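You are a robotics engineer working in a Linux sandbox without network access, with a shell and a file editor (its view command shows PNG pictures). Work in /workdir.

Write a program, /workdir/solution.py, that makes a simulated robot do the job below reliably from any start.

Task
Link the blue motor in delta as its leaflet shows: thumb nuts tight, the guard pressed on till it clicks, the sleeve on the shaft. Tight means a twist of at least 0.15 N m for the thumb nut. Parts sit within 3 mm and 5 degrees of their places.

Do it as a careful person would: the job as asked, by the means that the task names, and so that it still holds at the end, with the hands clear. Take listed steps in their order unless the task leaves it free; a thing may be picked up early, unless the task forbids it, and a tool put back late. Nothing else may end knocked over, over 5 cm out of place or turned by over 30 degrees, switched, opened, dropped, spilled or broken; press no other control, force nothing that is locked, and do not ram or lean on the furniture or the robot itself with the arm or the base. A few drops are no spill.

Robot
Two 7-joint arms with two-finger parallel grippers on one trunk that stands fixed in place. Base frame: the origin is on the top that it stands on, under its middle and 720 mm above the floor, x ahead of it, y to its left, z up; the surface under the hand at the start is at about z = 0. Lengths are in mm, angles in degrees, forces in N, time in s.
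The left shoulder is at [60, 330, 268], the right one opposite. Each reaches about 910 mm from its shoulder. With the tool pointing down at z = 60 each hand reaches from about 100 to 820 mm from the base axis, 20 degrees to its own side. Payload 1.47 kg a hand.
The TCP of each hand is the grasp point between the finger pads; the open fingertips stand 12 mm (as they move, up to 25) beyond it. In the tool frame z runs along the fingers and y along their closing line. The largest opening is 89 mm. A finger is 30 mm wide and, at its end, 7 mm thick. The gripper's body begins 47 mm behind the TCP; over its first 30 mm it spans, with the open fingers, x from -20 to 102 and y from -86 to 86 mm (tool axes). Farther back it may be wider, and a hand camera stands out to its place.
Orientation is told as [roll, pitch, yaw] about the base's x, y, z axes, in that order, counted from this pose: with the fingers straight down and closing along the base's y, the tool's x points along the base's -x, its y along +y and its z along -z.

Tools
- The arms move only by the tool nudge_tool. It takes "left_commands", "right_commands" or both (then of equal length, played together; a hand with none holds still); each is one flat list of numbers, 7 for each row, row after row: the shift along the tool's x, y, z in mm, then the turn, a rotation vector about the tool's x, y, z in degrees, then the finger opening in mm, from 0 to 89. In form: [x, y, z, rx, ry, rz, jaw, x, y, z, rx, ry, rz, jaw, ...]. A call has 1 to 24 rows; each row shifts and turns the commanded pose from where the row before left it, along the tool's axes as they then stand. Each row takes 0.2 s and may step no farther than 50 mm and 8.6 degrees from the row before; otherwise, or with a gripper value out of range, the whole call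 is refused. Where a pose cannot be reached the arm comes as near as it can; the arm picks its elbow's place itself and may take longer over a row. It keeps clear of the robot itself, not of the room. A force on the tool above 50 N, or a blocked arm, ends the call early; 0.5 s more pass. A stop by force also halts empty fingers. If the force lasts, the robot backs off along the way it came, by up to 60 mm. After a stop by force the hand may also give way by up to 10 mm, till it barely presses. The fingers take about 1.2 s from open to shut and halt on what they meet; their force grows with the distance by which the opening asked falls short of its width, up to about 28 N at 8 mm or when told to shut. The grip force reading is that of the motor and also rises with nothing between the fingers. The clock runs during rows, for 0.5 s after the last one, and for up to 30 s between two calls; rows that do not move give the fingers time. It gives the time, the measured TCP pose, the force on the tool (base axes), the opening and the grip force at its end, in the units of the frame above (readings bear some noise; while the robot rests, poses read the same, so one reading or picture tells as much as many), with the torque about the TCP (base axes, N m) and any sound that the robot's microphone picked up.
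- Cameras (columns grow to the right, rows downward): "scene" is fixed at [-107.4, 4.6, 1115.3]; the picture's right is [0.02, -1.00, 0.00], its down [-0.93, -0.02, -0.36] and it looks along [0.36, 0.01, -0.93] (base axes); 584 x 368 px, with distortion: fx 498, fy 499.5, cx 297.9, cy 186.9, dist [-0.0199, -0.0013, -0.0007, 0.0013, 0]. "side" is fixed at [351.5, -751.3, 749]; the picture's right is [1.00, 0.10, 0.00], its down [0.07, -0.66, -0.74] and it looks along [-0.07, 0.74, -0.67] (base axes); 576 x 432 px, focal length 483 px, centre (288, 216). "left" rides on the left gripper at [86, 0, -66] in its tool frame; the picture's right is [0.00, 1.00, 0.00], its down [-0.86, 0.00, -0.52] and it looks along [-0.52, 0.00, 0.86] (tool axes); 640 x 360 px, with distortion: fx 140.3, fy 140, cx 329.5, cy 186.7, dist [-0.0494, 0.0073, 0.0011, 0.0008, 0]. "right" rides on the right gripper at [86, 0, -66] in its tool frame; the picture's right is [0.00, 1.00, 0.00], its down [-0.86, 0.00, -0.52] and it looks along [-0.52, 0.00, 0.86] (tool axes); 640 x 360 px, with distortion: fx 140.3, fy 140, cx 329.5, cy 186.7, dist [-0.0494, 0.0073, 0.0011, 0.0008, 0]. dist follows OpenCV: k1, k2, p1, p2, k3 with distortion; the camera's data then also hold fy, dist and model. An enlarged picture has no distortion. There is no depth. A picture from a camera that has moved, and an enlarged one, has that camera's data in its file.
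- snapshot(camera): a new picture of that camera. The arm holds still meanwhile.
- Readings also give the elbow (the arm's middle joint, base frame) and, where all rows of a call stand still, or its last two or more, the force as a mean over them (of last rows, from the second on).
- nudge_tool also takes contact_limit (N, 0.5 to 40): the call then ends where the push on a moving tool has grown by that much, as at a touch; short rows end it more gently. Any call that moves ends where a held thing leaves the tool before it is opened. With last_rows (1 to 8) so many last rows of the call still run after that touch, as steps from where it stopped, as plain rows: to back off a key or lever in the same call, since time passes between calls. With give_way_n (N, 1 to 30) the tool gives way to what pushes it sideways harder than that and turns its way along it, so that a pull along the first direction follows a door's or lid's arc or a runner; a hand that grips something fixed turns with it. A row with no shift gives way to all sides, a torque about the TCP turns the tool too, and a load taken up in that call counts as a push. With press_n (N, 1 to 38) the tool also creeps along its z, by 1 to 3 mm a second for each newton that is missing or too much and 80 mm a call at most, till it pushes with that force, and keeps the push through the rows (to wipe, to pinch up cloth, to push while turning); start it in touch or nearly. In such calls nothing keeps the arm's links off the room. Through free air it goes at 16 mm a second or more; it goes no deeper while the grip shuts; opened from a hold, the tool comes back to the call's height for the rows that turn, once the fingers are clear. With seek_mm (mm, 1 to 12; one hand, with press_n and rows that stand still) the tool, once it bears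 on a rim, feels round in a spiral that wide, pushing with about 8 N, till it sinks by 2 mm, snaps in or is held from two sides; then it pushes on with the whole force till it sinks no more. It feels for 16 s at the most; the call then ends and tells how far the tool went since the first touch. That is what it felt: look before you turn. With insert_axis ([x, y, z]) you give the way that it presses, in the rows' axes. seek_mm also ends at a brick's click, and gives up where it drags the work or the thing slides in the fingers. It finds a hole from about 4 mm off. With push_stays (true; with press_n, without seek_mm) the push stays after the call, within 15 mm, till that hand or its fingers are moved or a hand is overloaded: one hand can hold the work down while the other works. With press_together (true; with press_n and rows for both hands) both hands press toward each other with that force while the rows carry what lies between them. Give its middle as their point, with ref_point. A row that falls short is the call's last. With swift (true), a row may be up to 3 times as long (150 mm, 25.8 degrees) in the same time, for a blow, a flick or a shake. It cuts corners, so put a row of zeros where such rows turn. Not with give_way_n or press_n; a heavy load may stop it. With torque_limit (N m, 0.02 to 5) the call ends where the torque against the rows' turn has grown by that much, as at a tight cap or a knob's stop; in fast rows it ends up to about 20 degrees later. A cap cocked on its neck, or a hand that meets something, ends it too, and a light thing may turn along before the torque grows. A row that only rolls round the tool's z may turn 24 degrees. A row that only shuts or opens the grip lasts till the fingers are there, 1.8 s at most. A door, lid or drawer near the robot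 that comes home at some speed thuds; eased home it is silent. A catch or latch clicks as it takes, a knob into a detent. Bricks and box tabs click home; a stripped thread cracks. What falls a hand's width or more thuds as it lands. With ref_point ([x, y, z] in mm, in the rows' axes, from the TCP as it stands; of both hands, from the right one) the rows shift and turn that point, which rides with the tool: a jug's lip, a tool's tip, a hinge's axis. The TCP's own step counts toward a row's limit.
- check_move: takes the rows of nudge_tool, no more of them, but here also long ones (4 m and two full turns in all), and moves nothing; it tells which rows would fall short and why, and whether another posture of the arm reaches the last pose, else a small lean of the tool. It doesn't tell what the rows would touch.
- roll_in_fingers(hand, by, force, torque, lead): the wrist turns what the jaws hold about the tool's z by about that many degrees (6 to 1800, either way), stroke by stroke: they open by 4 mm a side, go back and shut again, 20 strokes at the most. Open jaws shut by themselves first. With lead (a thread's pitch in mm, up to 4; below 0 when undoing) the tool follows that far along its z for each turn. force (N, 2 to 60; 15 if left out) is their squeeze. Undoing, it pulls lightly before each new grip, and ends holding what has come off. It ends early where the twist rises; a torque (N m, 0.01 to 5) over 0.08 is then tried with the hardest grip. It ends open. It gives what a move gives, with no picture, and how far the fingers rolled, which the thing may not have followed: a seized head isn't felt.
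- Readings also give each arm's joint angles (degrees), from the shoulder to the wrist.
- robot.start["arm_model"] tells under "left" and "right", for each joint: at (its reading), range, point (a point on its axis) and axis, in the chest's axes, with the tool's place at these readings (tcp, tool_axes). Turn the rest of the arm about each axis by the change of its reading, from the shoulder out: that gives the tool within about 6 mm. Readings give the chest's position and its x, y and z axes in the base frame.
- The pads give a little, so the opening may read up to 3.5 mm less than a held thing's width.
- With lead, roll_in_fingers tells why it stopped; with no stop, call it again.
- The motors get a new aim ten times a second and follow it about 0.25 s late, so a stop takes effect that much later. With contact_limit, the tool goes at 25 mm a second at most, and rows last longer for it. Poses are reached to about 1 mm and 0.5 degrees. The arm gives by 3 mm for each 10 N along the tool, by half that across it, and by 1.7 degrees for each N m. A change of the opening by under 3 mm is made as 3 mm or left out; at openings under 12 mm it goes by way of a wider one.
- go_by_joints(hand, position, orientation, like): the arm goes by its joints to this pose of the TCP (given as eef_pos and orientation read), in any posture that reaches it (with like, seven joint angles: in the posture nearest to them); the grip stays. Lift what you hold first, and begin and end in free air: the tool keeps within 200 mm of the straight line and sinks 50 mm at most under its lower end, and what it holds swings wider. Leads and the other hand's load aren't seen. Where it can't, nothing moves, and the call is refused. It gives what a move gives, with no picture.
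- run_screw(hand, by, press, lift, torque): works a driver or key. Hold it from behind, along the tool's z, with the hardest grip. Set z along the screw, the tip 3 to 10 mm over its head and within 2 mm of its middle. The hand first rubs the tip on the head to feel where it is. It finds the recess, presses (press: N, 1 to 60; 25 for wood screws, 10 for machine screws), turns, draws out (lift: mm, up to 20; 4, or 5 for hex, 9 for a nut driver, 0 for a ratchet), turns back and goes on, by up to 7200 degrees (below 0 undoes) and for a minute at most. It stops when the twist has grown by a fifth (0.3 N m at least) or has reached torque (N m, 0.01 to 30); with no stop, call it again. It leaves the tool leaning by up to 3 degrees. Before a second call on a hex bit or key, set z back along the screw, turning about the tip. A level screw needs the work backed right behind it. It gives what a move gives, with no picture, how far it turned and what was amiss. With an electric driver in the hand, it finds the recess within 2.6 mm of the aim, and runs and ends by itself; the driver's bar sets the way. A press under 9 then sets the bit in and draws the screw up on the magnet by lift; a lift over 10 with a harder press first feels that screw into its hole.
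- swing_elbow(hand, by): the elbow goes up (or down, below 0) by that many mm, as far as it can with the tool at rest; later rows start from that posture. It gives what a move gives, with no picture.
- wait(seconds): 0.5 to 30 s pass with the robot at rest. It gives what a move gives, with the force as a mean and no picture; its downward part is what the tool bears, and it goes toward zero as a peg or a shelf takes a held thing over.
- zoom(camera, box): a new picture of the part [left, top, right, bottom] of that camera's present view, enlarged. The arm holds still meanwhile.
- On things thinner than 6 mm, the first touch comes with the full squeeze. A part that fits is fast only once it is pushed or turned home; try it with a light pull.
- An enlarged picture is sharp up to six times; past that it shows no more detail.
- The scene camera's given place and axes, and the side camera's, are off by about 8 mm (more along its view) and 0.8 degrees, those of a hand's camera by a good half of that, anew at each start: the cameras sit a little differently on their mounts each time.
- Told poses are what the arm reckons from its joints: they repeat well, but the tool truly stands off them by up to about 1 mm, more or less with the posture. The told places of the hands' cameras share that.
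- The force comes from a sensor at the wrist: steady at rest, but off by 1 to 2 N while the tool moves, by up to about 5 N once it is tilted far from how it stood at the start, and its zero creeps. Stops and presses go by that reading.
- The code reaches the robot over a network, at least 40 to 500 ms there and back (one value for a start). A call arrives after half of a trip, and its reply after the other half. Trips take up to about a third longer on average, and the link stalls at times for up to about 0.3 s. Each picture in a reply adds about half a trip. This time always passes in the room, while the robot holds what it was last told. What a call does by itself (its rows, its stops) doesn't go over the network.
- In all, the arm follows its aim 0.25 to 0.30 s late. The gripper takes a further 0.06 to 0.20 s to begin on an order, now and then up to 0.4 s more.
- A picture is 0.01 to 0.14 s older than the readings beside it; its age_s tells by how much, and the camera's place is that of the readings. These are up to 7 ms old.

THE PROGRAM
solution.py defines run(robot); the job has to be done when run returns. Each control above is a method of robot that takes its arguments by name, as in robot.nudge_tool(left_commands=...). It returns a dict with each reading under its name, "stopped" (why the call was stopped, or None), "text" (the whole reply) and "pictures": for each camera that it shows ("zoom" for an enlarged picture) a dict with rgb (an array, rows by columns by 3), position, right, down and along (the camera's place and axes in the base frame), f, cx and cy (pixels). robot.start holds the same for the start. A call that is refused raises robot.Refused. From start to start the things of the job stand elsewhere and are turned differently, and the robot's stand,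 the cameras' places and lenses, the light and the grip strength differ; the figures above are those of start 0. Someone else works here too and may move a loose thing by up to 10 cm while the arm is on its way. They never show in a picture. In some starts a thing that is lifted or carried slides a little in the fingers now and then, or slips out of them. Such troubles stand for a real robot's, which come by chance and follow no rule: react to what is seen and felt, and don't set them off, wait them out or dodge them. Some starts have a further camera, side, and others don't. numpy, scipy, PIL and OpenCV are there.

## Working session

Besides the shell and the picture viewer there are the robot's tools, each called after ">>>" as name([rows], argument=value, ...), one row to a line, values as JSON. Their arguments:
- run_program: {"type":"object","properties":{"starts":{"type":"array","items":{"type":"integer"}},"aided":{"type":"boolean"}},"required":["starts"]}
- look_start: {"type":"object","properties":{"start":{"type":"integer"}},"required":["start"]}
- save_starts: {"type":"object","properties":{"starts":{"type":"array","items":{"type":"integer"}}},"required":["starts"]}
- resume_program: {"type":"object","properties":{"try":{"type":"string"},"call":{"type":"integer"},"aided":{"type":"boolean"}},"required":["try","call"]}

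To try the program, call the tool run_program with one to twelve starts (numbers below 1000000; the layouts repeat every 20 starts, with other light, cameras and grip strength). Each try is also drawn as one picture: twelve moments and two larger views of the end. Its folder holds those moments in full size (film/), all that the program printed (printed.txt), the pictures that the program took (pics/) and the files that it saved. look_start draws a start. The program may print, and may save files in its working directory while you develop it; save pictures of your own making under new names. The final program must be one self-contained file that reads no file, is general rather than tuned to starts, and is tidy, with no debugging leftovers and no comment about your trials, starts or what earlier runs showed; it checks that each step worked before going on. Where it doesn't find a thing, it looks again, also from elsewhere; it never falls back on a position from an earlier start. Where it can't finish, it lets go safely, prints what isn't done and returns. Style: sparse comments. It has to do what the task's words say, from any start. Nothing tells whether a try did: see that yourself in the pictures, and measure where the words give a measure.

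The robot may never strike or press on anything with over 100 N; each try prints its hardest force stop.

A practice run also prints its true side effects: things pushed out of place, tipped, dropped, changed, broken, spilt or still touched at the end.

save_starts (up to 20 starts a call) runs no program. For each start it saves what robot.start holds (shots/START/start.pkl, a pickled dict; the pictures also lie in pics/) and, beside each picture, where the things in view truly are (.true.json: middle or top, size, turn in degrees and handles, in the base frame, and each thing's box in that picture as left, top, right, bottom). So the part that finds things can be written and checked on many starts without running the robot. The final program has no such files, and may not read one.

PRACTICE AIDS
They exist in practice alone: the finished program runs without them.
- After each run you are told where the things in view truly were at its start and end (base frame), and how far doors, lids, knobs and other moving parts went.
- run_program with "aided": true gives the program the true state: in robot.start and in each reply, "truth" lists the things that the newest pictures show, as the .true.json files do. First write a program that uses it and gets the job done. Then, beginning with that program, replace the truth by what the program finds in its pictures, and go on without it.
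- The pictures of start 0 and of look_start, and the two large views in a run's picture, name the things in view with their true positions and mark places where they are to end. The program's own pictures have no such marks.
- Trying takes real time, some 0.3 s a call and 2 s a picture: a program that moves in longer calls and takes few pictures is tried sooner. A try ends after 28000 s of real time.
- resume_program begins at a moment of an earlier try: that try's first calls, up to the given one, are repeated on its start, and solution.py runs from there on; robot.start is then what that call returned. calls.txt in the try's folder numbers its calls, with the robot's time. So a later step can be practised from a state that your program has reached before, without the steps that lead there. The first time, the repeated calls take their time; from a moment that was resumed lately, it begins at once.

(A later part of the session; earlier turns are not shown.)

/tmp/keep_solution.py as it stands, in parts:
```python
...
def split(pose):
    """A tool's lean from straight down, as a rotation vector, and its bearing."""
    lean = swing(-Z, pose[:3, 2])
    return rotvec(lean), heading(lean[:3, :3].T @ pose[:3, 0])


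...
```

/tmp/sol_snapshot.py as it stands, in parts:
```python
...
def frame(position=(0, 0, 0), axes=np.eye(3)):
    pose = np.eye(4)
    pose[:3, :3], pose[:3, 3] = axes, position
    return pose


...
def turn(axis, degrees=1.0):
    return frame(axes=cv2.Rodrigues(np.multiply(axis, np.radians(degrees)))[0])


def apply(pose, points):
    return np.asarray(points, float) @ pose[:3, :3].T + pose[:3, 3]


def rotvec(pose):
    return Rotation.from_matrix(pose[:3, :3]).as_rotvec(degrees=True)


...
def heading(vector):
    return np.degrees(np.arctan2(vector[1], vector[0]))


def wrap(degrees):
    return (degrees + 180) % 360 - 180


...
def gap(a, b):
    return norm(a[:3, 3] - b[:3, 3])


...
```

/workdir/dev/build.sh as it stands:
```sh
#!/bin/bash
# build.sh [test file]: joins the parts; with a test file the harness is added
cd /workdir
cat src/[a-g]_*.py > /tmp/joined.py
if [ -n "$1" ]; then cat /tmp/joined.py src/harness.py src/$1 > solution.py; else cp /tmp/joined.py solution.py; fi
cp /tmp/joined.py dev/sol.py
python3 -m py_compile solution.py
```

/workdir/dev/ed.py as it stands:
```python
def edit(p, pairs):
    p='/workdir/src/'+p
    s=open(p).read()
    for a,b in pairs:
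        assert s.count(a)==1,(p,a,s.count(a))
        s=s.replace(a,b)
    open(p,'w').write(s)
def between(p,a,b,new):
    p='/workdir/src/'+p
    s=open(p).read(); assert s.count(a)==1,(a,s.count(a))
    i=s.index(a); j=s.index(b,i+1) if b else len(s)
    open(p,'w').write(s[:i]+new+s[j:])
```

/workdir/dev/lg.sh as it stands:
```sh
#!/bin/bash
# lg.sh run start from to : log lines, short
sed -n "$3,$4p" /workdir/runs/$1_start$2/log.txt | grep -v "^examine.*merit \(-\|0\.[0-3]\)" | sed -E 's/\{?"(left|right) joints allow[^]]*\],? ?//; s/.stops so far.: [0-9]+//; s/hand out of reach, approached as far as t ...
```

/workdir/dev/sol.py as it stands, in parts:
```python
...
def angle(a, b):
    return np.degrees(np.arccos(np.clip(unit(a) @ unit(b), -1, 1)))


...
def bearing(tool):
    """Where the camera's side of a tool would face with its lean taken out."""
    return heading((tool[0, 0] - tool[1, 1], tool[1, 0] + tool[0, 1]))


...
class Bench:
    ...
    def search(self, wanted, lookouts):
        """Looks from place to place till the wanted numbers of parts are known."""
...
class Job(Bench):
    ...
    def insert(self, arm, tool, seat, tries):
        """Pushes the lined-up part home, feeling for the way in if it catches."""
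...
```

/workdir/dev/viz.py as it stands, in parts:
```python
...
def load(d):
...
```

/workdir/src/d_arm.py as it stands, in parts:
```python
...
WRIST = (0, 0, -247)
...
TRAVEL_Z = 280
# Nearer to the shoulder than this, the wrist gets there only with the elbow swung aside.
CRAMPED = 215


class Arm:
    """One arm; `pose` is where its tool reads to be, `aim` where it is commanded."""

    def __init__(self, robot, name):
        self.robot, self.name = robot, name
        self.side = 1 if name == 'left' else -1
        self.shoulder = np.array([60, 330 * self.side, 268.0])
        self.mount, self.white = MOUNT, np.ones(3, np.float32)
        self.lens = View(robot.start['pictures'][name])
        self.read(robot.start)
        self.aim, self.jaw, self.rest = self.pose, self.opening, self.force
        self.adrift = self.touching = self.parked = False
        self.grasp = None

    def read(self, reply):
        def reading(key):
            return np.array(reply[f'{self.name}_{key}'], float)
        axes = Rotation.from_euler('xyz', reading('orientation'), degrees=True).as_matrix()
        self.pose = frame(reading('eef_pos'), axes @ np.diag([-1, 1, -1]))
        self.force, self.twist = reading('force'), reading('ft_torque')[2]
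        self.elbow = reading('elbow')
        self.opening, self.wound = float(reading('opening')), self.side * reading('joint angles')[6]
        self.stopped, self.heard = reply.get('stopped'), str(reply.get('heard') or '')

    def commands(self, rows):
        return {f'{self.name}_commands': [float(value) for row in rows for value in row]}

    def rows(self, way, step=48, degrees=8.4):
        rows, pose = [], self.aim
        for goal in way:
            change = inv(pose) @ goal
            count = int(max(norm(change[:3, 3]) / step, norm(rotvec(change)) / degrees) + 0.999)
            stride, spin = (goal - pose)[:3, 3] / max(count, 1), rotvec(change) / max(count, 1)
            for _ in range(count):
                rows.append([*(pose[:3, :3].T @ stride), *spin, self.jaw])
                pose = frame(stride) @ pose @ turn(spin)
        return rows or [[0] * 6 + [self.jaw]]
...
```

```bash
cd /workdir; dev/lg.sh 020 18 313 396 170
```

```text
attempt ======== thumb nut 2 t=408.3 real=762 cpu=81
  #260 t=417.3 l n=19 [151.5 600.0 290.8] [0.0 -0.2 -160.0] F [-0.4 -0.2 -0.1] Tz 0.01 o 44.8 q -161 80 136 134 -48 113 6 ez 357  }
  #261 t=418.6 l n=0 [151.9 600.1 290.7] [0.0 -0.2 -160.0] F [-0.4 0.2 0.1] Tz 0.0 o 44.8 q -175 68 136 136 -41 101 -4 ez 414 {'hand': 'left' 'by': 300.0} {'left SHORT': 
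  #263 t=423.1 r n=16 [237.2 -114.4 106.3] [0.0 0.0 177.5] F [0.7 -0.5 0.1] Tz 0.01 o 29.6 q 0 -42 54 162 42 54 21 ez 507  }
approach -> True
examine -> #264 nut [ 237.  -115.6   22. ] tilt 0 x-1 merit 0.91
recheck -> True
  #266 t=427.2 r n=1 [237.5 -115.5 105.2] [-0.1 0.0 179.6] F [0.4 0.0 0.0] Tz 0.03 o 29.6 q 1 -41 54 162 42 54 19 ez 509  }
approach -> True
pick right nut hold 3 [ 237.  -115.6   45. ] z[-0. -0. -1.] x-0.2
  #267 t=429.9 r n=5 [237.1 -115.6 59.4] [0.0 0.0 -180.0] F [0.4 -0.3 0.1] Tz 0.02 o 29.6 q -4 -31 63 164 46 41 18 ez 530 {cl6} }
  #268 t=431.7 r n=5 [237.5 -115.4 45.3] [0.0 0.0 -179.9] F [0.3 -0.6 0.2] Tz 0.03 o 29.6 q -6 -27 67 164 46 36 18 ez 538 {cl6} }
  #269 t=433.3 r n=1 [237.5 -115.5 45.1] [0.0 0.0 -179.9] F [0.3 -0.4 0.2] Tz 0.02 o 20.4 q -6 -27 67 165 46 36 18 ez 538  }
  #270 t=434.9 r n=4 [236.8 -116.1 105.1] [0.3 0.2 179.6] F [0.4 -0.5 -0.2] Tz 0.01 o 20.4 q 1 -42 54 162 41 54 20 ez 508  }
sight_held [-0.5  0.  34.8] z[-0. -0. -1.] x45.0
sight_held -> #271 True [-0.3 -0.1 34. ] z[-0.01  0.   -1.  ] x45.0 0.92
pick -> True
  #272 t=437.2 r n=0 [236.6 -115.9 104.8] [0.3 0.2 179.7] F [0.5 -0.4 -0.2] Tz 0.02 o 20.4 q 41 -27 11 164 7 43 46 ez 552 {'hand': 'right' 'by': 300.0} {'right SHORT': 'r
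  #274 t=440.1 r n=9 [335.6 -29.7 224.6] [-0.3 -0.4 -165.3] F [0.4 -0.7 0.5] Tz 0.02 o 20.4 q 41 -11 6 130 2 62 31 ez 566  }
  #275 t=441.6 r n=1 [334.4 -31.0 208.3] [-0.3 -0.4 -165.3] F [0.5 -0.5 0.2] Tz 0.03 o 20.4 q 41 -11 6 132 2 59 31 ez 566 {cl8} }
sight_held [-0.3 -0.1 34. ] z[-0.01  0.   -1.  ] x45.0
sight_held -> #276 True [-0.  -0.1 33.8] z[-0.01 -0.   -1.  ] x45.0 0.91
sight_motor -> #277 True [353.    9.4 156.8] z[ 0. -0.  1.] x0.1 0.85
  #279 t=444.1 r n=1 [333.2 -30.9 208.5] [0.2 -0.6 -164.8] F [0.5 -0.5 0.1] Tz 0.02 o 20.4 q 41 -10 6 131 2 60 31 ez 566  }
line_up -> [333.4 -30.7 197.6] z[-0.01 -0.   -1.  ] x15.1
  #280 t=446.1 r n=6 [333.7 -30.8 199.3] [-0.1 -0.5 -164.8] F [0.5 -0.2 0.6] Tz 0.0 o 20.4 q 41 -10 6 132 2 58 31 ez 566 {cl5} {'stopped': ' 6 (right hand): force by as m
insert -> True off [ 0.25 -0.07  1.73] load [0.  0.3 0.5]
  #281 t=447.9 r n=5 [333.8 -30.7 198.9] [0.4 0.3 82.3] F [0.8 -0.1 -0.3] Tz 0.03 o 20.0 q 30 -10 17 132 4 58 142 ez 565 {'torque_limit': 0.15} }
  #282 t=449.4 r n=1 [333.7 -30.8 197.8] [0.5 0.2 81.8] F [0.4 -0.4 0.2] Tz 0.02 o 27.2 q 30 -10 17 133 4 58 143 ez 565  }
  #283 t=450.4 r n=1 [332.6 -30.5 197.7] [0.0 -0.3 81.8] F [0.4 -0.5 0.3] Tz 0.03 o 27.2 q 30 -11 17 133 4 57 143 ez 565  }
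  #284 t=453.7 r n=12 [332.7 -31.3 198.2] [0.0 0.0 8.6] F [0.4 -0.5 0.2] Tz 0.03 o 27.2 q 55 -10 -7 133 -2 57 -140 ez 566  }
  #285 t=454.7 r n=1 [332.8 -31.4 198.1] [0.0 0.0 8.6] F [0.4 -0.6 0.2] Tz 0.02 o 27.2 q 55 -10 -7 133 -2 57 -140 ez 566  }
  #286 t=456.3 r n=1 [332.9 -30.9 198.0] [-0.1 0.0 8.6] F [0.2 -1.7 0.5] Tz 0.02 o 20.8 q 55 -10 -7 133 -2 57 -140 ez 566  }
  #287 t=459.9 r n=12 [333.3 -31.4 197.3] [-0.3 0.0 84.6] F [1.6 -1.4 0.7] Tz 0.03 o 20.8 q 31 -11 16 133 3 57 140 ez 565 {'torque_limit': 0.15} }
  #288 t=461.2 r n=1 [333.1 -31.3 197.1] [-0.2 0.0 84.6] F [0.4 -0.4 0.1] Tz 0.02 o 26.8 q 31 -11 16 133 3 57 140 ez 565  }
  #289 t=462.3 r n=1 [333.2 -31.2 198.1] [0.3 0.0 84.6] F [0.4 -0.3 0.1] Tz 0.02 o 26.8 q 31 -11 16 133 4 57 140 ez 565  }
  #290 t=465.4 r n=12 [332.7 -31.6 198.9] [0.0 -0.1 8.8] F [0.4 -0.4 0.1] Tz 0.02 o 26.8 q 56 -11 -8 133 -2 57 -140 ez 566  }
  #291 t=466.5 r n=1 [332.6 -31.5 198.9] [0.0 -0.1 8.5] F [0.4 -0.5 0.0] Tz 0.02 o 26.8 q 56 -11 -8 133 -2 57 -139 ez 566  }
  #292 t=467.9 r n=1 [333.6 -30.7 198.9] [0.1 -0.2 8.5] F [2.3 1.2 0.0] Tz 0.04 o 20.4 q 56 -10 -8 133 -2 57 -139 ez 566  }
  #293 t=471.1 r n=12 [333.4 -30.7 198.0] [0.0 -0.3 85.2] F [0.5 2.1 1.8] Tz 0.0 o 20.0 q 28 -11 19 133 4 57 139 ez 565 {'torque_limit': 0.15} }
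  #294 t=472.2 r n=1 [333.4 -31.1 197.3] [0.0 0.2 85.1] F [0.4 -0.7 0.2] Tz 0.02 o 27.2 q 28 -11 19 133 4 57 139 ez 565  }
  #295 t=473.2 r n=1 [333.5 -30.9 198.4] [0.0 0.1 85.2] F [0.5 -0.5 0.2] Tz 0.02 o 27.2 q 28 -11 19 133 4 57 139 ez 565  }
  #296 t=476.5 r n=12 [333.4 -30.9 198.4] [0.1 0.0 8.6] F [0.3 -0.4 0.0] Tz 0.04 o 27.2 q 53 -10 -5 133 -1 57 -140 ez 566  }
  #297 t=477.5 r n=1 [333.3 -30.8 198.4] [0.1 0.0 8.4] F [0.4 -0.4 -0.1] Tz 0.04 o 27.2 q 53 -10 -5 133 -1 57 -140 ez 566  }
  #298 t=479.0 r n=1 [333.3 -30.7 198.4] [0.1 0.0 8.3] F [0.3 0.3 -0.1] Tz 0.02 o 20.0 q 53 -10 -5 133 -1 57 -140 ez 566  }
  #299 t=482.3 r n=12 [333.4 -30.9 197.7] [0.0 0.0 84.7] F [0.3 -1.1 0.4] Tz 0.04 o 20.0 q 29 -11 18 133 4 57 140 ez 565 {'torque_limit': 0.15} }
  #300 t=484.0 r n=1 [333.4 -30.9 197.6] [0.0 0.0 84.7] F [0.4 -0.5 0.1] Tz 0.02 o 27.2 q 29 -11 17 133 4 57 140 ez 565  }
  #301 t=485.0 r n=1 [333.4 -30.9 197.6] [0.0 0.0 84.7] F [0.4 -0.5 0.0] Tz 0.03 o 27.2 q 29 -11 17 133 4 57 140 ez 565  }
  #302 t=488.3 r n=12 [333.3 -30.7 197.9] [0.1 0.2 8.7] F [0.4 -0.5 -0.1] Tz 0.02 o 27.2 q 54 -10 -6 133 -1 57 -140 ez 566  }
  #303 t=489.3 r n=1 [333.5 -30.8 198.7] [0.0 0.2 8.4] F [0.2 -0.5 0.1] Tz 0.01 o 26.8 q 54 -10 -6 133 -1 58 -140 ez 566  }
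  #304 t=490.7 r n=1 [333.5 -30.8 198.8] [0.0 0.2 8.4] F [0.5 -1.0 0.2] Tz 0.01 o 20.8 q 54 -10 -6 133 -1 58 -140 ez 566  }
  #305 t=494.3 r n=12 [333.5 -30.6 198.0] [-0.1 0.1 84.2] F [-0.5 -0.8 2.9] Tz 0.03 o 20.8 q 30 -11 16 133 3 57 141 ez 565 {'torque_limit': 0.15} }
  #306 t=496.1 r n=1 [333.6 -30.6 196.8] [-0.1 0.1 84.2] F [0.4 -0.2 0.0] Tz 0.02 o 26.8 q 30 -10 16 133 3 57 141 ez 565  }
  #307 t=497.1 r n=1 [333.6 -30.8 198.0] [-0.1 0.1 84.2] F [0.6 -0.3 -0.1] Tz 0.01 o 26.8 q 30 -11 16 133 3 57 141 ez 565  }
  #308 t=500.4 r n=12 [333.7 -30.9 197.9] [0.1 0.1 9.1] F [0.4 -0.4 -0.2] Tz 0.03 o 26.8 q 55 -10 -7 133 -1 57 -140 ez 566  }
  #309 t=501.4 r n=1 [333.8 -31.1 197.9] [0.1 0.1 8.9] F [0.5 -0.4 -0.2] Tz 0.02 o 26.8 q 55 -10 -7 133 -1 57 -140 ez 566  }
  #310 t=502.8 r n=1 [333.8 -30.8 198.0] [0.1 0.1 8.9] F [0.3 0.8 -0.2] Tz 0.02 o 20.4 q 55 -10 -7 133 -1 57 -140 ez 566  }
  #311 t=506.0 r n=12 [333.7 -30.5 197.1] [0.1 0.1 84.4] F [0.6 0.0 0.0] Tz 0.01 o 20.4 q 32 -10 15 133 3 57 140 ez 565 {'torque_limit': 0.15} }
  #312 t=507.2 r n=1 [333.7 -30.6 197.0] [0.1 0.1 84.5] F [0.5 -0.5 -0.1] Tz 0.03 o 26.4 q 32 -10 15 133 3 57 140 ez 565  }
  #313 t=508.2 r n=1 [333.7 -30.7 198.2] [0.1 0.1 84.5] F [0.6 -0.4 -0.2] Tz 0.03 o 26.4 q 32 -10 15 133 3 57 140 ez 565  }
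  #314 t=511.4 r n=12 [333.4 -30.7 198.1] [0.0 0.0 9.2] F [0.4 -0.3 -0.1] Tz 0.02 o 26.4 q 57 -10 -9 133 -2 57 -140 ez 566  }
  #315 t=512.4 r n=1 [333.5 -30.9 198.3] [0.1 0.0 8.9] F [0.5 -0.4 -0.1] Tz 0.03 o 26.4 q 57 -10 -9 133 -2 57 -140 ez 566  }
  #316 t=513.8 r n=1 [333.4 -30.9 198.3] [0.1 0.0 8.9] F [0.5 -0.3 0.0] Tz 0.03 o 19.6 q 57 -10 -9 133 -2 57 -140 ez 566  }
  #317 t=517.0 r n=12 [333.5 -31.1 197.3] [-0.1 0.1 85.3] F [0.1 0.1 -0.3] Tz 0.0 o 19.6 q 28 -11 18 133 4 57 139 ez 565 {'torque_limit': 0.15} }
  #318 t=518.6 r n=1 [333.5 -31.1 197.2] [-0.1 0.1 85.2] F [0.5 -0.3 -0.2] Tz 0.02 o 26.8 q 28 -11 18 133 4 57 139 ez 565  }
  #319 t=519.6 r n=1 [333.5 -30.9 198.3] [-0.1 0.1 85.2] F [0.4 -0.3 -0.3] Tz 0.02 o 26.8 q 28 -11 18 133 4 57 139 ez 565  }
  #320 t=522.8 r n=12 [333.1 -30.4 198.0] [0.1 0.0 8.5] F [0.6 -0.4 -0.1] Tz 0.03 o 26.8 q 53 -10 -5 133 -1 57 -140 ez 566  }
  #321 t=523.8 r n=1 [333.1 -30.1 197.7] [0.1 0.0 8.3] F [0.5 -0.4 0.0] Tz 0.04 o 26.8 q 53 -10 -5 133 -1 57 -140 ez 566  }
  #322 t=525.5 r n=1 [333.1 -30.6 197.7] [0.0 0.0 8.3] F [0.7 -0.6 0.0] Tz 0.02 o 20.8 q 53 -10 -5 133 -1 57 -140 ez 566  }
  #323 t=531.9 r n=24 [333.3 -31.2 197.1] [0.0 0.1 84.7] F [1.3 0.5 -2.3] Tz 0.0 o 20.8 q 30 -11 17 133 4 57 140 ez 565 {'torque_limit': 0.15} }
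  #324 t=534.4 r n=1 [333.5 -31.2 198.1] [0.0 0.1 84.7] F [0.2 -0.5 -0.5] Tz 0.03 o 26.8 q 30 -11 17 133 4 57 140 ez 565  }
  #325 t=535.4 r n=1 [333.5 -31.0 198.9] [0.0 0.1 84.7] F [0.4 -0.4 -0.2] Tz 0.02 o 26.8 q 30 -11 17 133 4 57 140 ez 565  }
  #326 t=538.6 r n=12 [333.1 -30.5 198.8] [0.0 0.0 8.5] F [0.5 -0.8 -0.1] Tz 0.03 o 26.8 q 54 -10 -6 133 -1 57 -140 ez 566  }
  #327 t=539.6 r n=1 [333.2 -30.4 198.8] [0.0 0.0 8.2] F [0.6 -0.8 -0.1] Tz 0.03 o 26.8 q 54 -10 -6 133 -1 57 -140 ez 566  }
  #328 t=541.3 r n=1 [333.2 -30.6 198.8] [0.0 0.0 8.2] F [0.5 -1.6 0.2] Tz 0.03 o 20.8 q 54 -10 -6 133 -1 57 -140 ez 566  }
  #329 t=543.4 r n=24 [333.5 -30.7 198.7] [0.1 -0.1 -56.5] F [0.8 -1.4 0.1] Tz -0.06 o 20.4 q 47 -10 0 133 0 57 -76 ez 566 {'torque_limit': 0.15} {'stopped': ' 7 (right h
  #330 t=544.5 r n=1 [333.2 -30.4 198.6] [0.1 -0.1 -61.8] F [0.8 -0.2 -0.2] Tz 0.36 o 20.8 q 47 -10 1 133 0 57 -70 ez 566  }
  #331 t=545.9 r n=1 [333.2 -30.4 198.6] [0.1 -0.1 -62.5] F [0.6 -0.3 -0.2] Tz 0.03 o 26.8 q 47 -10 1 133 0 57 -70 ez 566  }
tighten -> True
  #332 t=547.1 r n=2 [333.1 -30.9 224.1] [0.2 -0.1 -62.5] F [0.6 -0.6 -0.3] Tz 0.02 o 26.8 q 47 -12 1 130 0 62 -70 ez 566  }
  #333 t=548.6 r n=1 [332.9 -30.9 248.7] [0.1 -0.1 -62.5] F [0.5 -0.7 -0.4] Tz 0.02 o 44.8 q 46 -13 1 127 0 66 -70 ez 565  }
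finish_part -> True
attempt -> True
attempt ======== thumb nut 3 t=548.6 real=944 cpu=87
```

```bash
cd /workdir; grep -n "leant\|blocked" runs/020_start13/log.txt | cut -c1-260 | head; grep -n "=====" runs/020_start13/log.txt; ls runs/020_start13; cat runs/020_start13/printed.txt | head -30
```

```text
293:  #236 t=346.9 l n=6 [195.8, 113.0, 285.4] [-0.3, 0.3, -89.3] F [-0.5, 0.4, -0.2] Tz -0.02 o 88.5 q 77 116 -173 125 34 169 19 ez 184  {'stopped': 'stopped in row 3 (left hand): the arm was blocked; the commanded pose is now the measured one', "left joints 
294:  #237 t=347.8 l n=0 [195.8, 113.3, 285.5] [-0.3, 0.3, -89.2] F [-0.4, 0.2, -0.1] Tz -0.02 o 88.5 q 77 116 -173 125 34 169 19 ez 184 {'hand': 'left', 'by': 300.0} {'left hand out of reach, approached as far as the arm can': 'row 1', 'the left upper arm lea
295:  #239 t=352.3 l n=19 [150.7, 600.0, 289.2] [0.3, 0.0, -160.4] F [-0.7, 0.3, 0.0] Tz -0.02 o 88.5 q 61 49 -147 139 24 86 -79 ez 495  {"left joints allow a turn about the tool's z of": [120.0, -310.0], 'the left upper arm leant on something, up to 9 N': '',
402:  #320 t=455.5 l n=24 [289.7, 337.4, 275.2] [5.1, -4.1, -123.7] F [-0.6, -0.1, 0.1] Tz -0.01 o 88.5 q 67 99 -147 141 48 136 -27 ez 265  {'stopped': 'stopped in row 23 (left hand): the arm was blocked (upper arm on something outside); the commanded pose is 
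479:  #374 t=524.2 l n=6 [195.4, 113.4, 283.4] [-0.5, 0.3, -89.3] F [0.2, -0.2, 0.2] Tz -0.02 o 88.5 q 77 117 -173 126 34 169 18 ez 182  {'stopped': 'stopped in row 3 (left hand): the arm was blocked (upper arm on something outside); the commanded pose is now 
480:  #375 t=525.1 l n=0 [195.4, 113.4, 283.4] [-0.4, 0.2, -89.3] F [0.1, -0.1, 0.2] Tz -0.02 o 88.5 q 77 117 -173 126 34 169 18 ez 182 {'hand': 'left', 'by': 300.0} {'left hand out of reach, approached as far as the arm can': 'row 1', 'the left upper arm lean
481:  #377 t=529.6 l n=19 [149.9, 600.8, 290.2] [0.1, 0.0, -159.9] F [-0.7, 0.2, 0.1] Tz -0.02 o 88.5 q 60 49 -147 139 24 86 -78 ez 494  {"left joints allow a turn about the tool's z of": [120.0, -310.0], 'the left upper arm leant on something, up to 10 N': ''
658:  #510 t=690.4 l n=6 [387.9, 114.6, 284.6] [-0.5, 0.0, -89.7] F [-0.4, 0.3, 0.0] Tz -0.01 o 88.9 q 74 108 -152 114 82 154 56 ez 221  {"left joints allow a turn about the tool's z of": [280.0, -100.0], 'the left upper arm leant on something, up to 20 N': ''
992:  #731 t=964.3 l n=6 [388.3, 114.0, 285.3] [-0.4, 0.2, -89.7] F [-0.4, 0.2, 0.1] Tz 0.0 o 88.9 q 74 108 -152 114 82 154 56 ez 221  {"left joints allow a turn about the tool's z of": [280.0, -100.0], 'the left upper arm leant on something, up to 12 N': '', 
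126:attempt ======== link 1 t=151.8 real=391 cpu=56
170:attempt ======== link 1 t=175.9 real=461 cpu=68
198:attempt ======== link 1 t=237.6 real=541 cpu=79
232:attempt ======== link 2 t=289.1 real=621 cpu=81
395:attempt ======== link 2 t=439.9 real=882 cpu=142
413:attempt ======== link 2 t=461.4 real=906 cpu=145
592:attempt ======== link 3 t=625.6 real=1174 cpu=207
820:attempt ======== link 3 t=837.6 real=1516 cpu=305
845:attempt ======== link 3 t=843.2 real=1561 cpu=317
875:attempt ======== link 3 t=860.8 real=1623 cpu=331
895:attempt ======== link 3 t=881.8 real=1648 cpu=337
919:attempt ======== link 3 t=894.1 real=1680 cpu=347
1308:attempt ======== link 3 t=1221.5 real=2181 cpu=504
1365:attempt ======== thumb nut 1 t=1287.3 real=2248 cpu=518
1447:attempt ======== thumb nut 2 t=1405.1 real=2412 cpu=521
1533:attempt ======== thumb nut 3 t=1534.1 real=2589 cpu=530
1615:attempt ======== thumb nut 4 t=1653.2 real=2754 cpu=542
1696:attempt ======== thumb nut 5 t=1770.8 real=2910 cpu=552
1789:attempt ======== thumb nut 6 t=1904.1 real=3056 cpu=555
1819:attempt ======== thumb nut 6 t=1978.8 real=3161 cpu=603
1902:attempt ======== guard t=2102.0 real=3316 cpu=610
1928:attempt ======== guard t=2129.7 real=3338 cpu=612
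1959:attempt ======== shaft sleeve t=2162.4 real=3372 cpu=614
1994:attempt ======== shaft sleeve t=2210.7 real=3421 cpu=622
calls.txt
film
film.png
log.txt
pics
postures.pkl
printed.txt
shots.pkl
solution.py
Done: the motor is linked in delta, with guard and sleeve on.
```

```bash
cd /workdir; cp -r src src_bak_2300; cat dev/ed.py; grep -h "go_by\|'like'" runs/015*/log.txt | head -3 | cut -c1-400; python3 - <<'E'
import pickle
for k in (0,3,7,13,19):
    s=pickle.load(open(f'shots/{k}/start.pkl','rb'))
    print(s['chest position'], s['chest axes'], s['left_eef_pos'], s['arm_model']['left']['tcp'], s['left_orientation'], s['left_joint angles'], s['right_joint angles'])
E
```

```text
def edit(p, pairs):
    p='/workdir/src/'+p
    s=open(p).read()
    for a,b in pairs:
        assert s.count(a)==1,(p,a,s.count(a))
        s=s.replace(a,b)
    open(p,'w').write(s)
def between(p,a,b,new):
    p='/workdir/src/'+p
    s=open(p).read(); assert s.count(a)==1,(a,s.count(a))
    i=s.index(a); j=s.index(b,i+1) if b else len(s)
    open(p,'w').write(s[:i]+new+s[j:])
  #923 t=1220.0 l n=0 [329.7, 400.3, 299.6] [0.2, -0.1, -165.0] F [0.2, -0.2, -0.3] Tz 0.0 o 31.6 q7 16.8 {'hand': 'left', 'position': [330.0, 400.0, 300.0], 'orientation': [0, 0, -165.0], 'like': [-15, -30, 0, 100, 0, 90, 0]} 
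[-0.0, -0.1, 268.2] [[1.0, 0.0004, 0.0], [-0.0004, 1.0, 0.0], [0.0, 0.0, 1.0]] [332.7, 206.2, 398.2] [333.0, 206.0, 130.2] [0.0, 0.0, 0.0] [67.5, -38.3, -26.4, 117.6, -16.2, 97.4, -136.0] [44.4, -26.0, -0.8, 114.4, -0.4, 91.5, -136.4]
[0.0, 0.0, 268.0] [[1.0, 0.0, 0.0], [0.0, 1.0, 0.0], [0.0, 0.0, 1.0]] [348.8, 178.2, 351.7] [348.8, 178.1, 83.6] [0.0, 0.0, 0.0] [44.0, -30.1, -11.9, 123.9, -5.9, 85.7, -145.9] [61.1, -34.3, -24.3, 126.2, -13.5, 85.9, -138.4]
[0.0, -0.1, 267.9] [[1.0, 0.0, 0.0], [0.0, 1.0, 0.0], [0.0, 0.0, 1.0]] [231.0, 221.8, 410.6] [231.0, 221.9, 142.6] [0.0, 0.0, 0.0] [50.7, -50.1, -8.3, 125.0, -6.6, 104.8, -136.3] [41.1, -16.6, 6.2, 109.8, 1.7, 86.8, -133.3]
[0.2, -0.1, 267.9] [[1.0, 0.0004, 0.0], [-0.0004, 1.0, 0.0], [0.0, 0.0, 1.0]] [359.5, 446.8, 345.7] [359.7, 446.8, 77.7] [0.0, 0.0, 0.0] [-39.8, -31.4, 13.5, 125.6, 7.0, 85.2, 151.2] [29.4, 9.5, 11.6, 85.6, -1.9, 85.0, -139.0]
[-0.0, 0.0, 268.1] [[1.0, 0.0004, 0.0], [-0.0004, 1.0, 0.0], [0.0, 0.0, 1.0]] [376.7, 106.3, 343.4] [376.7, 106.2, 75.5] [0.1, 0.1, 0.1] [38.6, -17.5, -2.8, 115.8, -0.8, 81.8, -143.9] [61.4, -43.6, -24.1, 126.2, -16.4, 94.6, -138.0]
```

```bash
cd /workdir/dev; python3 - <<'E'
from ed import *
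edit('d_arm.py', [('''# Nearer to the shoulder than this, the wrist gets there only with the elbow swung aside.
CRAMPED = 215

''','''# Nearer to the shoulder than this, the wrist gets there only with the elbow swung aside.
CRAMPED = 215
# How strongly each joint is drawn to zero, so that the elbow stays up and the wrist straight.
NEAT = np.array([0, 0, 1, 0, 0.3, 0, 0])


class Chain:
    """An arm's joints, to foresee its postures."""

    def __init__(self, model, chest):
        self.home, self.points = np.array(model['at']), apply(chest, model['point'])
        self.axes = np.array(model['axis']) @ chest[:3, :3].T
        self.tool = chest @ frame(model['tcp'], np.transpose(model['tool_axes']))
        self.low, self.high = np.transpose(model['range']) + [[5], [-5]]

    def place(self, joints):
        """The tool's pose, and a point and the axis of each joint."""
        moved, points, axes = np.eye(4), [], []
        for point, axis, degrees in zip(self.points, self.axes, joints - self.home):
            points.append(apply(moved, point))
            axes.append(moved[:3, :3] @ axis)
            moved = moved @ frame(point) @ turn(axis, degrees) @ frame(-point)
        return moved @ self.tool, np.array(points), np.array(axes)

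    def solve(self, pose, joints, neat=0.0):
        """Joint angles near these that reach the pose, or None."""
        for _ in range(40):
            tool, points, axes = self.place(joints)
            miss = np.r_[(pose - tool)[:3, 3], 5 * rotvec(pose @ inv(tool))]
            slopes = np.c_[np.radians(np.cross(axes, tool[:3, 3] - points)), 5 * axes]
            beyond = joints - np.clip(joints, self.low, self.high)
            stiff = 0.02 + 0.004 * norm(miss) + neat * NEAT + 20 * (beyond != 0)
            step = np.linalg.solve(slopes @ slopes.T + np.diag(stiff),
                                   slopes @ miss - neat * NEAT * joints - 20 * beyond)
            joints = joints + step / max(1, np.abs(step).max() / 30)
            joints[::2] = wrap(joints[::2])
            if np.abs(step).max() < 0.3:
                break
        return joints if norm(miss) < 4 and np.abs(beyond).max() < 2 else None

    def follow(self, joints, start, goal):
        """The joint angles after a straight move without a turn, or None."""
        for t in np.linspace(0, 1, int(gap(start, goal) / 50) + 2)[1:]:
            if joints is not None:
                joints = self.solve(frame(t * (goal - start)[:3, 3]) @ start, joints)
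        return joints

    def postures(self, pose):
        """Ways to reach the pose with the elbow up, the neatest first."""
        found = []
        out = heading(apply(pose, WRIST) - self.points[0])
        base = self.home[0] + (out - heading(self.points[6] - self.points[0])) * self.axes[0, 2]
        return found

''')])
E
sed -n 1,60p ../src/d_arm.py | tail -12
```

```text
        for t in np.linspace(0, 1, int(gap(start, goal) / 50) + 2)[1:]:
            if joints is not None:
                joints = self.solve(frame(t * (goal - start)[:3, 3]) @ start, joints)
        return joints

    def postures(self, pose):
        """Ways to reach the pose with the elbow up, the neatest first."""
        found = []
        out = heading(apply(pose, WRIST) - self.points[0])
        base = self.home[0] + (out - heading(self.points[6] - self.points[0])) * self.axes[0, 2]
        return found
```

```bash
cd /workdir/dev; python3 - <<'E'
from ed import *
between('d_arm.py','    def postures(self, pose):','class Arm:','''    def postures(self, pose):
        """Ways to reach the pose with the elbow up, the neatest first."""
        found, out = [], heading(apply(pose, WRIST) - self.points[0])
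        turned = self.axes[0, 2] * np.array([out, wrap(out - bearing(pose))])
        for aside, bend in itertools.product((25, -25), (50, -40)):
            joints = self.solve(pose, np.array([turned[0], 0, aside, 130, 0, bend, turned[1]]), 0.3)
            if joints is not None and all(np.abs(joints - other).max() > 20 for other in found):
                found.append(joints)
        return sorted(found, key=lambda joints: NEAT @ joints ** 2)


''')
E
./build.sh; cat > ik.py <<'E'
import sys,re,pickle,time,glob
sys.path.insert(0,'/workdir/dev')
from sol import *
np.set_printoptions(precision=0, suppress=True, linewidth=200)
s=pickle.load(open('/workdir/shots/0/start.pkl','rb'))
chest=frame(s['chest position'],np.transpose(s['chest axes']))
CH={n[0]:Chain(s['arm_model'][n],chest) for n in ('left','right')}
pat=re.compile(r'#(\d+) t=\S+ ([lr]) n=\d+ \[(.*?)\] \[(.*?)\] F .* q ([-\d ]+) ez')
def rows(f):
    for l in open(f):
        m=pat.search(l)
        if m:
            p=np.array(eval(m[3])); o=eval(m[4]); q=np.array(m[5].split(),float)
            yield m[1],m[2],frame(p,Rotation.from_euler('xyz',o,degrees=True).as_matrix()@np.diag([-1,1,-1])),q
if __name__=='__main__':
    errs=[];last=None;n=0;t0=time.time();bad=0
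    for f in sorted(glob.glob('/workdir/runs/020_start*/log.txt')):
        for k,h,pose,q in rows(f):
            if last is not None and gap(last,pose)<30: continue
            last=pose
            t=CH[h].place(q)[0]; errs.append((gap(t,pose),norm(rotvec(inv(t)@pose))))
            ps=CH[h].postures(pose); n+=1
            if not ps or abs(ps[0][2])>25 or abs(ps[0][4])>95:
                bad+=not ps
                print(f[-15:-8],k,h,pose[:3,3],'lean',round(angle(pose[:3,2],-Z)),'stretch',round(norm(apply(pose,WRIST)-CH[h].points[0])),q,'->',*ps)
    print(n,bad,(time.time()-t0)/n,np.max(errs,0),np.mean(errs,0))
E
python3 ik.py > /tmp/ik.txt; wc -l /tmp/ik.txt; tail -1 /tmp/ik.txt; grep -- '->$' /tmp/ik.txt | head -40
```

```text
49 /tmp/ik.txt
1918 48 0.007822882395715484 [12.  2.] [4. 1.]
start10 118 l [199. 285.  54.] lean 12 stretch 198 [ 54. -62. -61. 178. -50.  71.  49.] ->
start10 142 l [135. 113.  52.] lean 6 stretch 218 [  78.  -30.   -8.  179.  -19.   29. -106.] ->
start10 230 r [ 180. -149.   58.] lean 0 stretch 220 [ 39. -36.  27. 178.  25.  38.  33.] ->
start10 288 r [269. -36. 220.] lean 0 stretch 412 [ 14. -26.  37. 138.  17.  64. 163.] ->
start10 434 r [268. -36. 220.] lean 0 stretch 411 [ 15. -26.  36. 139.  17.  64. 163.] ->
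start10 508 r [268. -35. 220.] lean 1 stretch 410 [ 17. -25.  34. 139.  16.  63. 164.] ->
start10 580 r [269. -35. 221.] lean 0 stretch 412 [ 22. -24.  30. 138.  13.  63. 166.] ->
start10 725 r [268. -36. 220.] lean 0 stretch 411 [ 24. -24.  28. 139.  12.  63. 168.] ->
start10 796 r [268. -36. 220.] lean 0 stretch 411 [ 17. -25.  34. 138.  15.  64. 164.] ->
start10 869 r [268. -37. 220.] lean 0 stretch 411 [ 16. -26.  35. 138.  16.  64. 163.] ->
start10 945 r [268. -35. 221.] lean 1 stretch 410 [ 18. -25.  33. 139.  15.  63. 165.] ->
start10 1019 r [267. -36. 221.] lean 0 stretch 411 [ 17. -26.  34. 138.  16.  64. 164.] ->
start10 1092 r [268. -37. 220.] lean 0 stretch 411 [ 16. -26.  35. 139.  16.  64. 164.] ->
start10 1239 r [268. -36. 221.] lean 0 stretch 411 [ 24. -24.  28. 139.  12.  63. 167.] ->
start10 1310 r [268. -36. 222.] lean 0 stretch 410 [ 17. -26.  34. 139.  16.  64. 164.] ->
start10 1531 r [268. -36. 220.] lean 0 stretch 410 [ 17. -26.  34. 139.  16.  64. 164.] ->
start10 1606 r [267. -35. 220.] lean 1 stretch 410 [ 16. -26.  35. 139.  16.  63. 164.] ->
start13 603 l [220. 335.  95.] lean 35 stretch 305 [ 100.   76. -100.  153.   46.  103.  126.] ->
start13 612 l [206. 336.  52.] lean 35 stretch 287 [ 134.   16. -132.  163.   11.   63.  169.] ->
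start13 615 l [221. 336.  96.] lean 35 stretch 303 [ 135.   23. -134.  158.   13.   75.  165.] ->
start13 619 l [469. 452.  86.] lean 34 stretch 313 [  92.    0. -110.  149.  -91.   14.  114.] ->
start13 620 l [480. 466.  38.] lean 34 stretch 326 [  98.  -24. -116.  145. -110.   34.  121.] ->
start13 623 l [469. 454.  86.] lean 34 stretch 315 [  82.    1. -100.  149.  -89.   14.  112.] ->
start13 1531 r [ 198. -167.   55.] lean 0 stretch 216 [ 87. -46. -54. 176. -51.  48. 173.] ->
start13 1571 l [254. 283.  95.] lean 15 stretch 196 [ 30. -68. -52. 181. -38.  59. 124.] ->
start13 1578 l [254. 276.  95.] lean 15 stretch 196 [ 31. -67. -50. 181. -37.  57. 125.] ->
start13 1581 l [254. 276.  95.] lean 15 stretch 196 [ 30. -66. -48. 181. -35.  56. 124.] ->
start14 109 r [185.  38.  39.] lean 18 stretch 316 [ 54.   4.  23. 156.  47.   3. -59.] ->
start16 112 l [200. 194.  50.] lean 6 stretch 221 [ 22. -36.  34. 177.  27.  43. 149.] ->
start17 176 r [108. -31.  93.] lean 22 stretch 216 [ 63. -32.  34. 176.  55.  15. 105.] ->
start17 182 r [109. -18.  47.] lean 28 stretch 200 [ 66.  -4.   4. 180. -21. -24. 151.] ->
start17 185 r [107. -31.  92.] lean 28 stretch 194 [ 86. -28. -25. 181. -42.  -0. 164.] ->
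start17 827 r [ 251. -250.   95.] lean 6 stretch 211 [ -5. -55.  32. 178.  37.  57.  83.] ->
start17 842 r [ 251. -281.   95.] lean 15 stretch 202 [  5. -53.  -7. 181.  12.  52.  83.] ->
start17 843 r [ 252. -246.   95.] lean 15 stretch 203 [ 10. -51.   2. 181.  21.  49.  88.] ->
start19 128 r [ 183. -177.   51.] lean 6 stretch 224 [  64.  -33.  -19.  177.  -15.   41. -164.] ->
start19 619 r [ 245. -323.   56.] lean 24 stretch 207 [ 25. -65. -78. 178. -50.  58. -80.] ->
_start4 111 l [199. 285.  98.] lean 12 stretch 209 [-14. -60.  35. 176.  31.  75. -11.] ->
_start4 117 l [197. 286.  53.] lean 12 stretch 196 [ 58. -71. -68. 178. -57.  79.  53.] ->
_start4 283 l [191. 212.  54.] lean 12 stretch 218 [ 81. -58. -66. 175. -50.  63.  72.] ->
```

```bash
cd /workdir/dev; python3 - <<'E'
from ed import *
between('d_arm.py','# How strongly each joint','class Arm:','''# How strongly each joint is drawn to zero, so that the elbow stays up and the wrist straight.
NEAT = np.array([0, 0, 0.003, 0, 0.001, 0, 0])


class Chain:
    """An arm's joints, to foresee its postures."""

    def __init__(self, model, chest):
        self.home, self.points = np.array(model['at']), apply(chest, model['point'])
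        self.axes = np.array(model['axis']) @ chest[:3, :3].T
        self.tool = chest @ frame(model['tcp'], np.transpose(model['tool_axes']))
        self.low, self.high = np.transpose(model['range']) + np.outer((1, -1), (9, 9, 9, 3, 9, 9, 9))

    def place(self, joints):
        """The tool's pose, and a point and the axis of each joint."""
        moved, points, axes = np.eye(4), [], []
        for point, axis, degrees in zip(self.points, self.axes, joints - self.home):
            points.append(apply(moved, point))
            axes.append(moved[:3, :3] @ axis)
            moved = moved @ frame(point) @ turn(axis, degrees) @ frame(-point)
        return moved @ self.tool, np.array(points), np.array(axes)

    def solve(self, pose, joints, neat=0 * NEAT, limited=True):
        """Joint angles near these that reach the pose, or None."""
        for _ in range(50):
            tool, points, axes = self.place(joints)
            miss = np.r_[(pose - tool)[:3, 3], 5 * rotvec(pose @ inv(tool))]
            slopes = np.c_[np.radians(np.cross(axes, tool[:3, 3] - points)), 5 * axes]
            beyond = (joints - np.clip(joints, self.low, self.high)) * limited
            stiff = 0.002 + 0.02 * norm(miss) + neat + 2 * (beyond != 0)
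            step = np.linalg.solve(slopes @ slopes.T + np.diag(stiff),
                                   slopes @ miss - neat * joints - 2 * beyond)
            joints = joints + step / max(1, np.abs(step).max() / 25)
            if np.abs(step).max() < 0.3:
                break
        return joints if norm(miss) < 4 and np.abs(beyond).max() < 2.5 else None

    def follow(self, joints, start, goal):
        """The joint angles after a straight move without a turn, or None."""
        for t in np.linspace(0, 1, int(gap(start, goal) / 50) + 2)[1:]:
            if joints is not None:
                joints = self.solve(frame(t * (goal - start)[:3, 3]) @ start, joints)
        return joints

    def postures(self, pose):
        """Ways to reach the pose with the elbow up, the neatest first."""
        found, out = [], heading(apply(pose, WRIST) - self.points[0])
        base, roll = self.axes[0, 2] * np.array([out, wrap(out - bearing(pose))])
        for aside, bend in itertools.product((25, -25), (50, -40)):
            joints = self.solve(pose, np.array([base, 0, aside, 130, 0, bend, roll]), limited=False)
            if joints is not None:
                joints[::2] = wrap(joints[::2])
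                joints = self.solve(pose, joints, NEAT)
            if joints is not None and all(np.abs(joints - other).max() > 20 for other in found):
                found.append(joints)
        return sorted(found, key=lambda joints: NEAT @ joints ** 2)


''')
E
./build.sh; python3 ik.py > /tmp/ik.txt; wc -l /tmp/ik.txt; tail -1 /tmp/ik.txt; grep -- '->$' /tmp/ik.txt | head -30;  grep -v -- '->$' /tmp/ik.txt | shuf -n 40 --random-source=/workdir/solution.py
```

```text
30 /tmp/ik.txt
1918 0 0.015597809094457855 [12.  2.] [4. 1.]
start10 580 r [269. -35. 221.] lean 0 stretch 412 [ 22. -24.  30. 138.  13.  63. 166.] -> [ 21. -24.  30. 138.  13.  63. 166.] [  99.  -27.  -40.  138.  -19.   65. -166.]
start10 288 r [269. -36. 220.] lean 0 stretch 412 [ 14. -26.  37. 138.  17.  64. 163.] -> [ 22. -24.  29. 138.  13.  63. 166.] [ 100.  -28.  -40.  138.  -19.   65. -166.]
start10 1310 r [268. -36. 222.] lean 0 stretch 410 [ 17. -26.  34. 139.  16.  64. 164.] -> [ 22. -25.  30. 139.  13.  63. 166.] [  98.  -28.  -39.  138.  -19.   64. -166.]
start10 1092 r [268. -37. 220.] lean 0 stretch 411 [ 16. -26.  35. 139.  16.  64. 164.] -> [ 22. -24.  30. 139.  13.  63. 166.] [  99.  -27.  -39.  138.  -19.   65. -166.]
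_start4 117 l [197. 286.  53.] lean 12 stretch 196 [ 58. -71. -68. 178. -57.  79.  53.] -> [-23. -57.  53. 179.  48.  69. -20.] [ 52. -61. -59. 179. -48.  69.  47.]
start13 615 l [221. 336.  96.] lean 35 stretch 303 [ 135.   23. -134.  158.   13.   75.  165.] -> [-44. -22.  44. 158.  12.  74. 166.] [  45.  -24.  -48.  158.  -15.   75. -166.]
start13 603 l [220. 335.  95.] lean 35 stretch 305 [ 100.   76. -100.  153.   46.  103.  126.] -> [-46. -22.  47. 158.  12.  75. 166.] [  46.  -23.  -48.  158.  -14.   75. -166.]
start10 1239 r [268. -36. 221.] lean 0 stretch 411 [ 24. -24.  28. 139.  12.  63. 167.] -> [ 22. -24.  30. 139.  13.  63. 166.] [  99.  -27.  -39.  138.  -19.   65. -166.]
start10 945 r [268. -35. 221.] lean 1 stretch 410 [ 18. -25.  33. 139.  15.  63. 165.] -> [ 21. -24.  30. 139.  14.  63. 166.] [  98.  -27.  -39.  139.  -19.   64. -166.]
start10 1606 r [267. -35. 220.] lean 1 stretch 410 [ 16. -26.  35. 139.  16.  63. 164.] -> [ 22. -24.  30. 139.  14.  63. 166.] [  98.  -27.  -39.  139.  -19.   64. -166.]
start10 725 r [268. -36. 220.] lean 0 stretch 411 [ 24. -24.  28. 139.  12.  63. 168.] -> [ 20. -25.  32. 139.  14.  63. 166.] [  98.  -27.  -38.  138.  -18.   64. -166.]
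start13 1578 l [254. 276.  95.] lean 15 stretch 196 [ 31. -67. -50. 181. -37.  57. 125.] -> [-29. -63.  39. 179.  54.  69.  65.] [ 42. -80. -64. 179. -54.  69. 137.]
start10 1531 r [268. -36. 220.] lean 0 stretch 410 [ 17. -26.  34. 139.  16.  64. 164.] -> [ 21. -25.  31. 139.  14.  63. 166.] [  98.  -27.  -38.  139.  -18.   64. -166.]
start10 796 r [268. -36. 220.] lean 0 stretch 411 [ 17. -25.  34. 138.  15.  64. 164.] -> [ 21. -24.  30. 139.  13.  63. 166.] [  99.  -27.  -39.  138.  -19.   65. -166.]
_start7 155 l [161. 219.  89.] lean 8 stretch 196 [ 90. -81. -57. 177. -50.  88. -93.] -> [  16.  -66.   41.  179.   37.   75. -162.] [  78.  -67.  -43.  179.  -37.   75. -105.]
1918 0 0.015597809094457855 [12.  2.] [4. 1.]
start13 1571 l [254. 283.  95.] lean 15 stretch 196 [ 30. -68. -52. 181. -38.  59. 124.] -> [-31. -62.  38. 179.  53.  70.  63.] [ 39. -80. -64. 179. -52.  69. 134.]
_start7 152 l [159. 221.  43.] lean 8 stretch 182 [ 85. -69. -67. 181. -61.  74. -96.] -> [ 93. -92. -80. 179. -73.  97. -88.]
start13 1581 l [254. 276.  95.] lean 15 stretch 196 [ 30. -66. -48. 181. -35.  56. 124.] -> [-28. -63.  39. 179.  54.  69.  65.] [ 42. -80. -64. 179. -53.  69. 137.]
_start7 146 l [159. 216.  90.] lean 8 stretch 197 [  65.  -60.  -26.  180.  -22.   67. -116.] -> [  18.  -66.   41.  179.   37.   74. -161.] [  78.  -67.  -42.  179.  -37.   74. -105.]
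start17 185 r [107. -31.  92.] lean 28 stretch 194 [ 86. -28. -25. 181. -42.  -0. 164.] -> [ 87. -28. -27. 180. -47.  -0. 166.] [ 85. -27.  14. 178.  63.   1.  96.]
start17 842 r [ 251. -281.   95.] lean 15 stretch 202 [  5. -53.  -7. 181.  12.  52.  83.] -> [-21. -55.  27. 179.  42.  63.  62.]
start13 612 l [206. 336.  52.] lean 35 stretch 287 [ 134.   16. -132.  163.   11.   63.  169.] -> [-52. -18.  55. 163.  14.  64. 166.] [  54.  -19.  -59.  163.  -17.   65. -166.]
start10 118 l [199. 285.  54.] lean 12 stretch 198 [ 54. -62. -61. 178. -50.  71.  49.] -> [-21. -55.  52. 179.  47.  67. -17.] [ 51. -58. -57. 179. -46.  67.  46.]
start10 434 r [268. -36. 220.] lean 0 stretch 411 [ 15. -26.  36. 139.  17.  64. 163.] -> [ 21. -24.  31. 139.  14.  63. 166.] [  98.  -27.  -39.  138.  -19.   64. -166.]
start17 843 r [ 252. -246.   95.] lean 15 stretch 203 [ 10. -51.   2. 181.  21.  49.  88.] -> [-10. -54.  28. 179.  45.  59.  72.]
start10 508 r [268. -35. 220.] lean 1 stretch 410 [ 17. -25.  34. 139.  16.  63. 164.] -> [ 23. -24.  29. 139.  13.  63. 166.] [  99.  -28.  -40.  139.  -19.   64. -166.]
_start6 797 r [ 250. -230.   96.] lean 15 stretch 203 [ 16. -51.   0. 181.  20.  47.  94.] -> [ -5. -54.  28. 179.  46.  58.  77.]
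start10 869 r [268. -37. 220.] lean 0 stretch 411 [ 16. -26.  35. 138.  16.  64. 163.] -> [ 23. -24.  29. 139.  13.  63. 166.] [ 100.  -28.  -41.  138.  -19.   65. -166.]
start10 1019 r [267. -36. 221.] lean 0 stretch 411 [ 17. -26.  34. 138.  16.  64. 164.] -> [ 23. -24.  29. 139.  13.  63. 166.] [ 100.  -28.  -40.  138.  -19.   65. -166.]
```

```bash
cd /workdir; cat runs/020*/log.txt runs/019*/log.txt | grep " check " | sed -E 's/.*\(row [0-9]+: //; s/[0-9.]+ mm/N mm/g; s/[0-9.]+ degrees/N degrees/g; s/joint [0-9 ]+ at/joint J at/; s/(left|right)/S/g' | sort | uniq -c | sort -rn | head -30 | cut -c1-260
```

```text
    135 the arm would meet the other arm; short by N mm and N degrees; no clear posture reaches the last pose from here)
     71 the arm would meet the robot's body; short by N mm and N degrees; another posture of the arm reaches the last pose)
     32 joint J at its end (1 is at the shoulder); short by N mm and N degrees; another posture of the arm reaches the last pose)
     16 the arm would meet the robot's body; short by N mm and N degrees; no clear posture reaches the last pose from here)
     16 joint 1, 6 at its end (1 is at the shoulder); short by N mm and N degrees; another posture of the arm reaches the last pose)
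     12 the arm would meet the other arm; short by N mm and N degrees; no clear posture reaches the last pose from here; it does with the tool turned by [0.0, 15.0, 0.0] degrees about the base axes)
     12 the arm would meet the other arm; short by N mm and N degrees; no clear posture reaches the last pose from here; it does with the tool turned by [-30.0, 0.0, 0.0] degrees about the base axes)
      8 the arm is stretched; short by N mm and N degrees; no clear posture reaches the last pose from here; it does with the tool turned by [30.0, 0.0, 0.0] degrees about the base axes)
      8 the arm is stretched; short by N mm and N degrees; no clear posture reaches the last pose from here; it does with the tool turned by [-11.0, -11.0, 0.0] degrees about the base axes)
      4 the arm is stretched; short by N mm and N degrees; no clear posture reaches the last pose from here; it does with the tool turned by [-13.0, -7.0, 0.0] degrees about the base axes)
      4 joint 1, 6, 7 at its end (1 is at the shoulder); short by N mm and N degrees; another posture of the arm reaches the last pose)
      2 the arm would meet the other arm; short by N mm and N degrees; no clear posture reaches the last pose from here; it does with the tool turned by [5.0, 14.0, 1.0] degrees about the base axes)
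      2 joint 6, 7 at its end (1 is at the shoulder); short by N mm and N degrees; another posture of the arm reaches the last pose)
      2 joint 3, 5 at its end (1 is at the shoulder); short by N mm and N degrees; another posture of the arm reaches the last pose)
      1 joint 5, 6 at its end (1 is at the shoulder); short by N mm and N degrees; another posture of the arm reaches the last pose)
      1 joint 1, 7 at its end (1 is at the shoulder); short by N mm and N degrees; another posture of the arm reaches the last pose)
```

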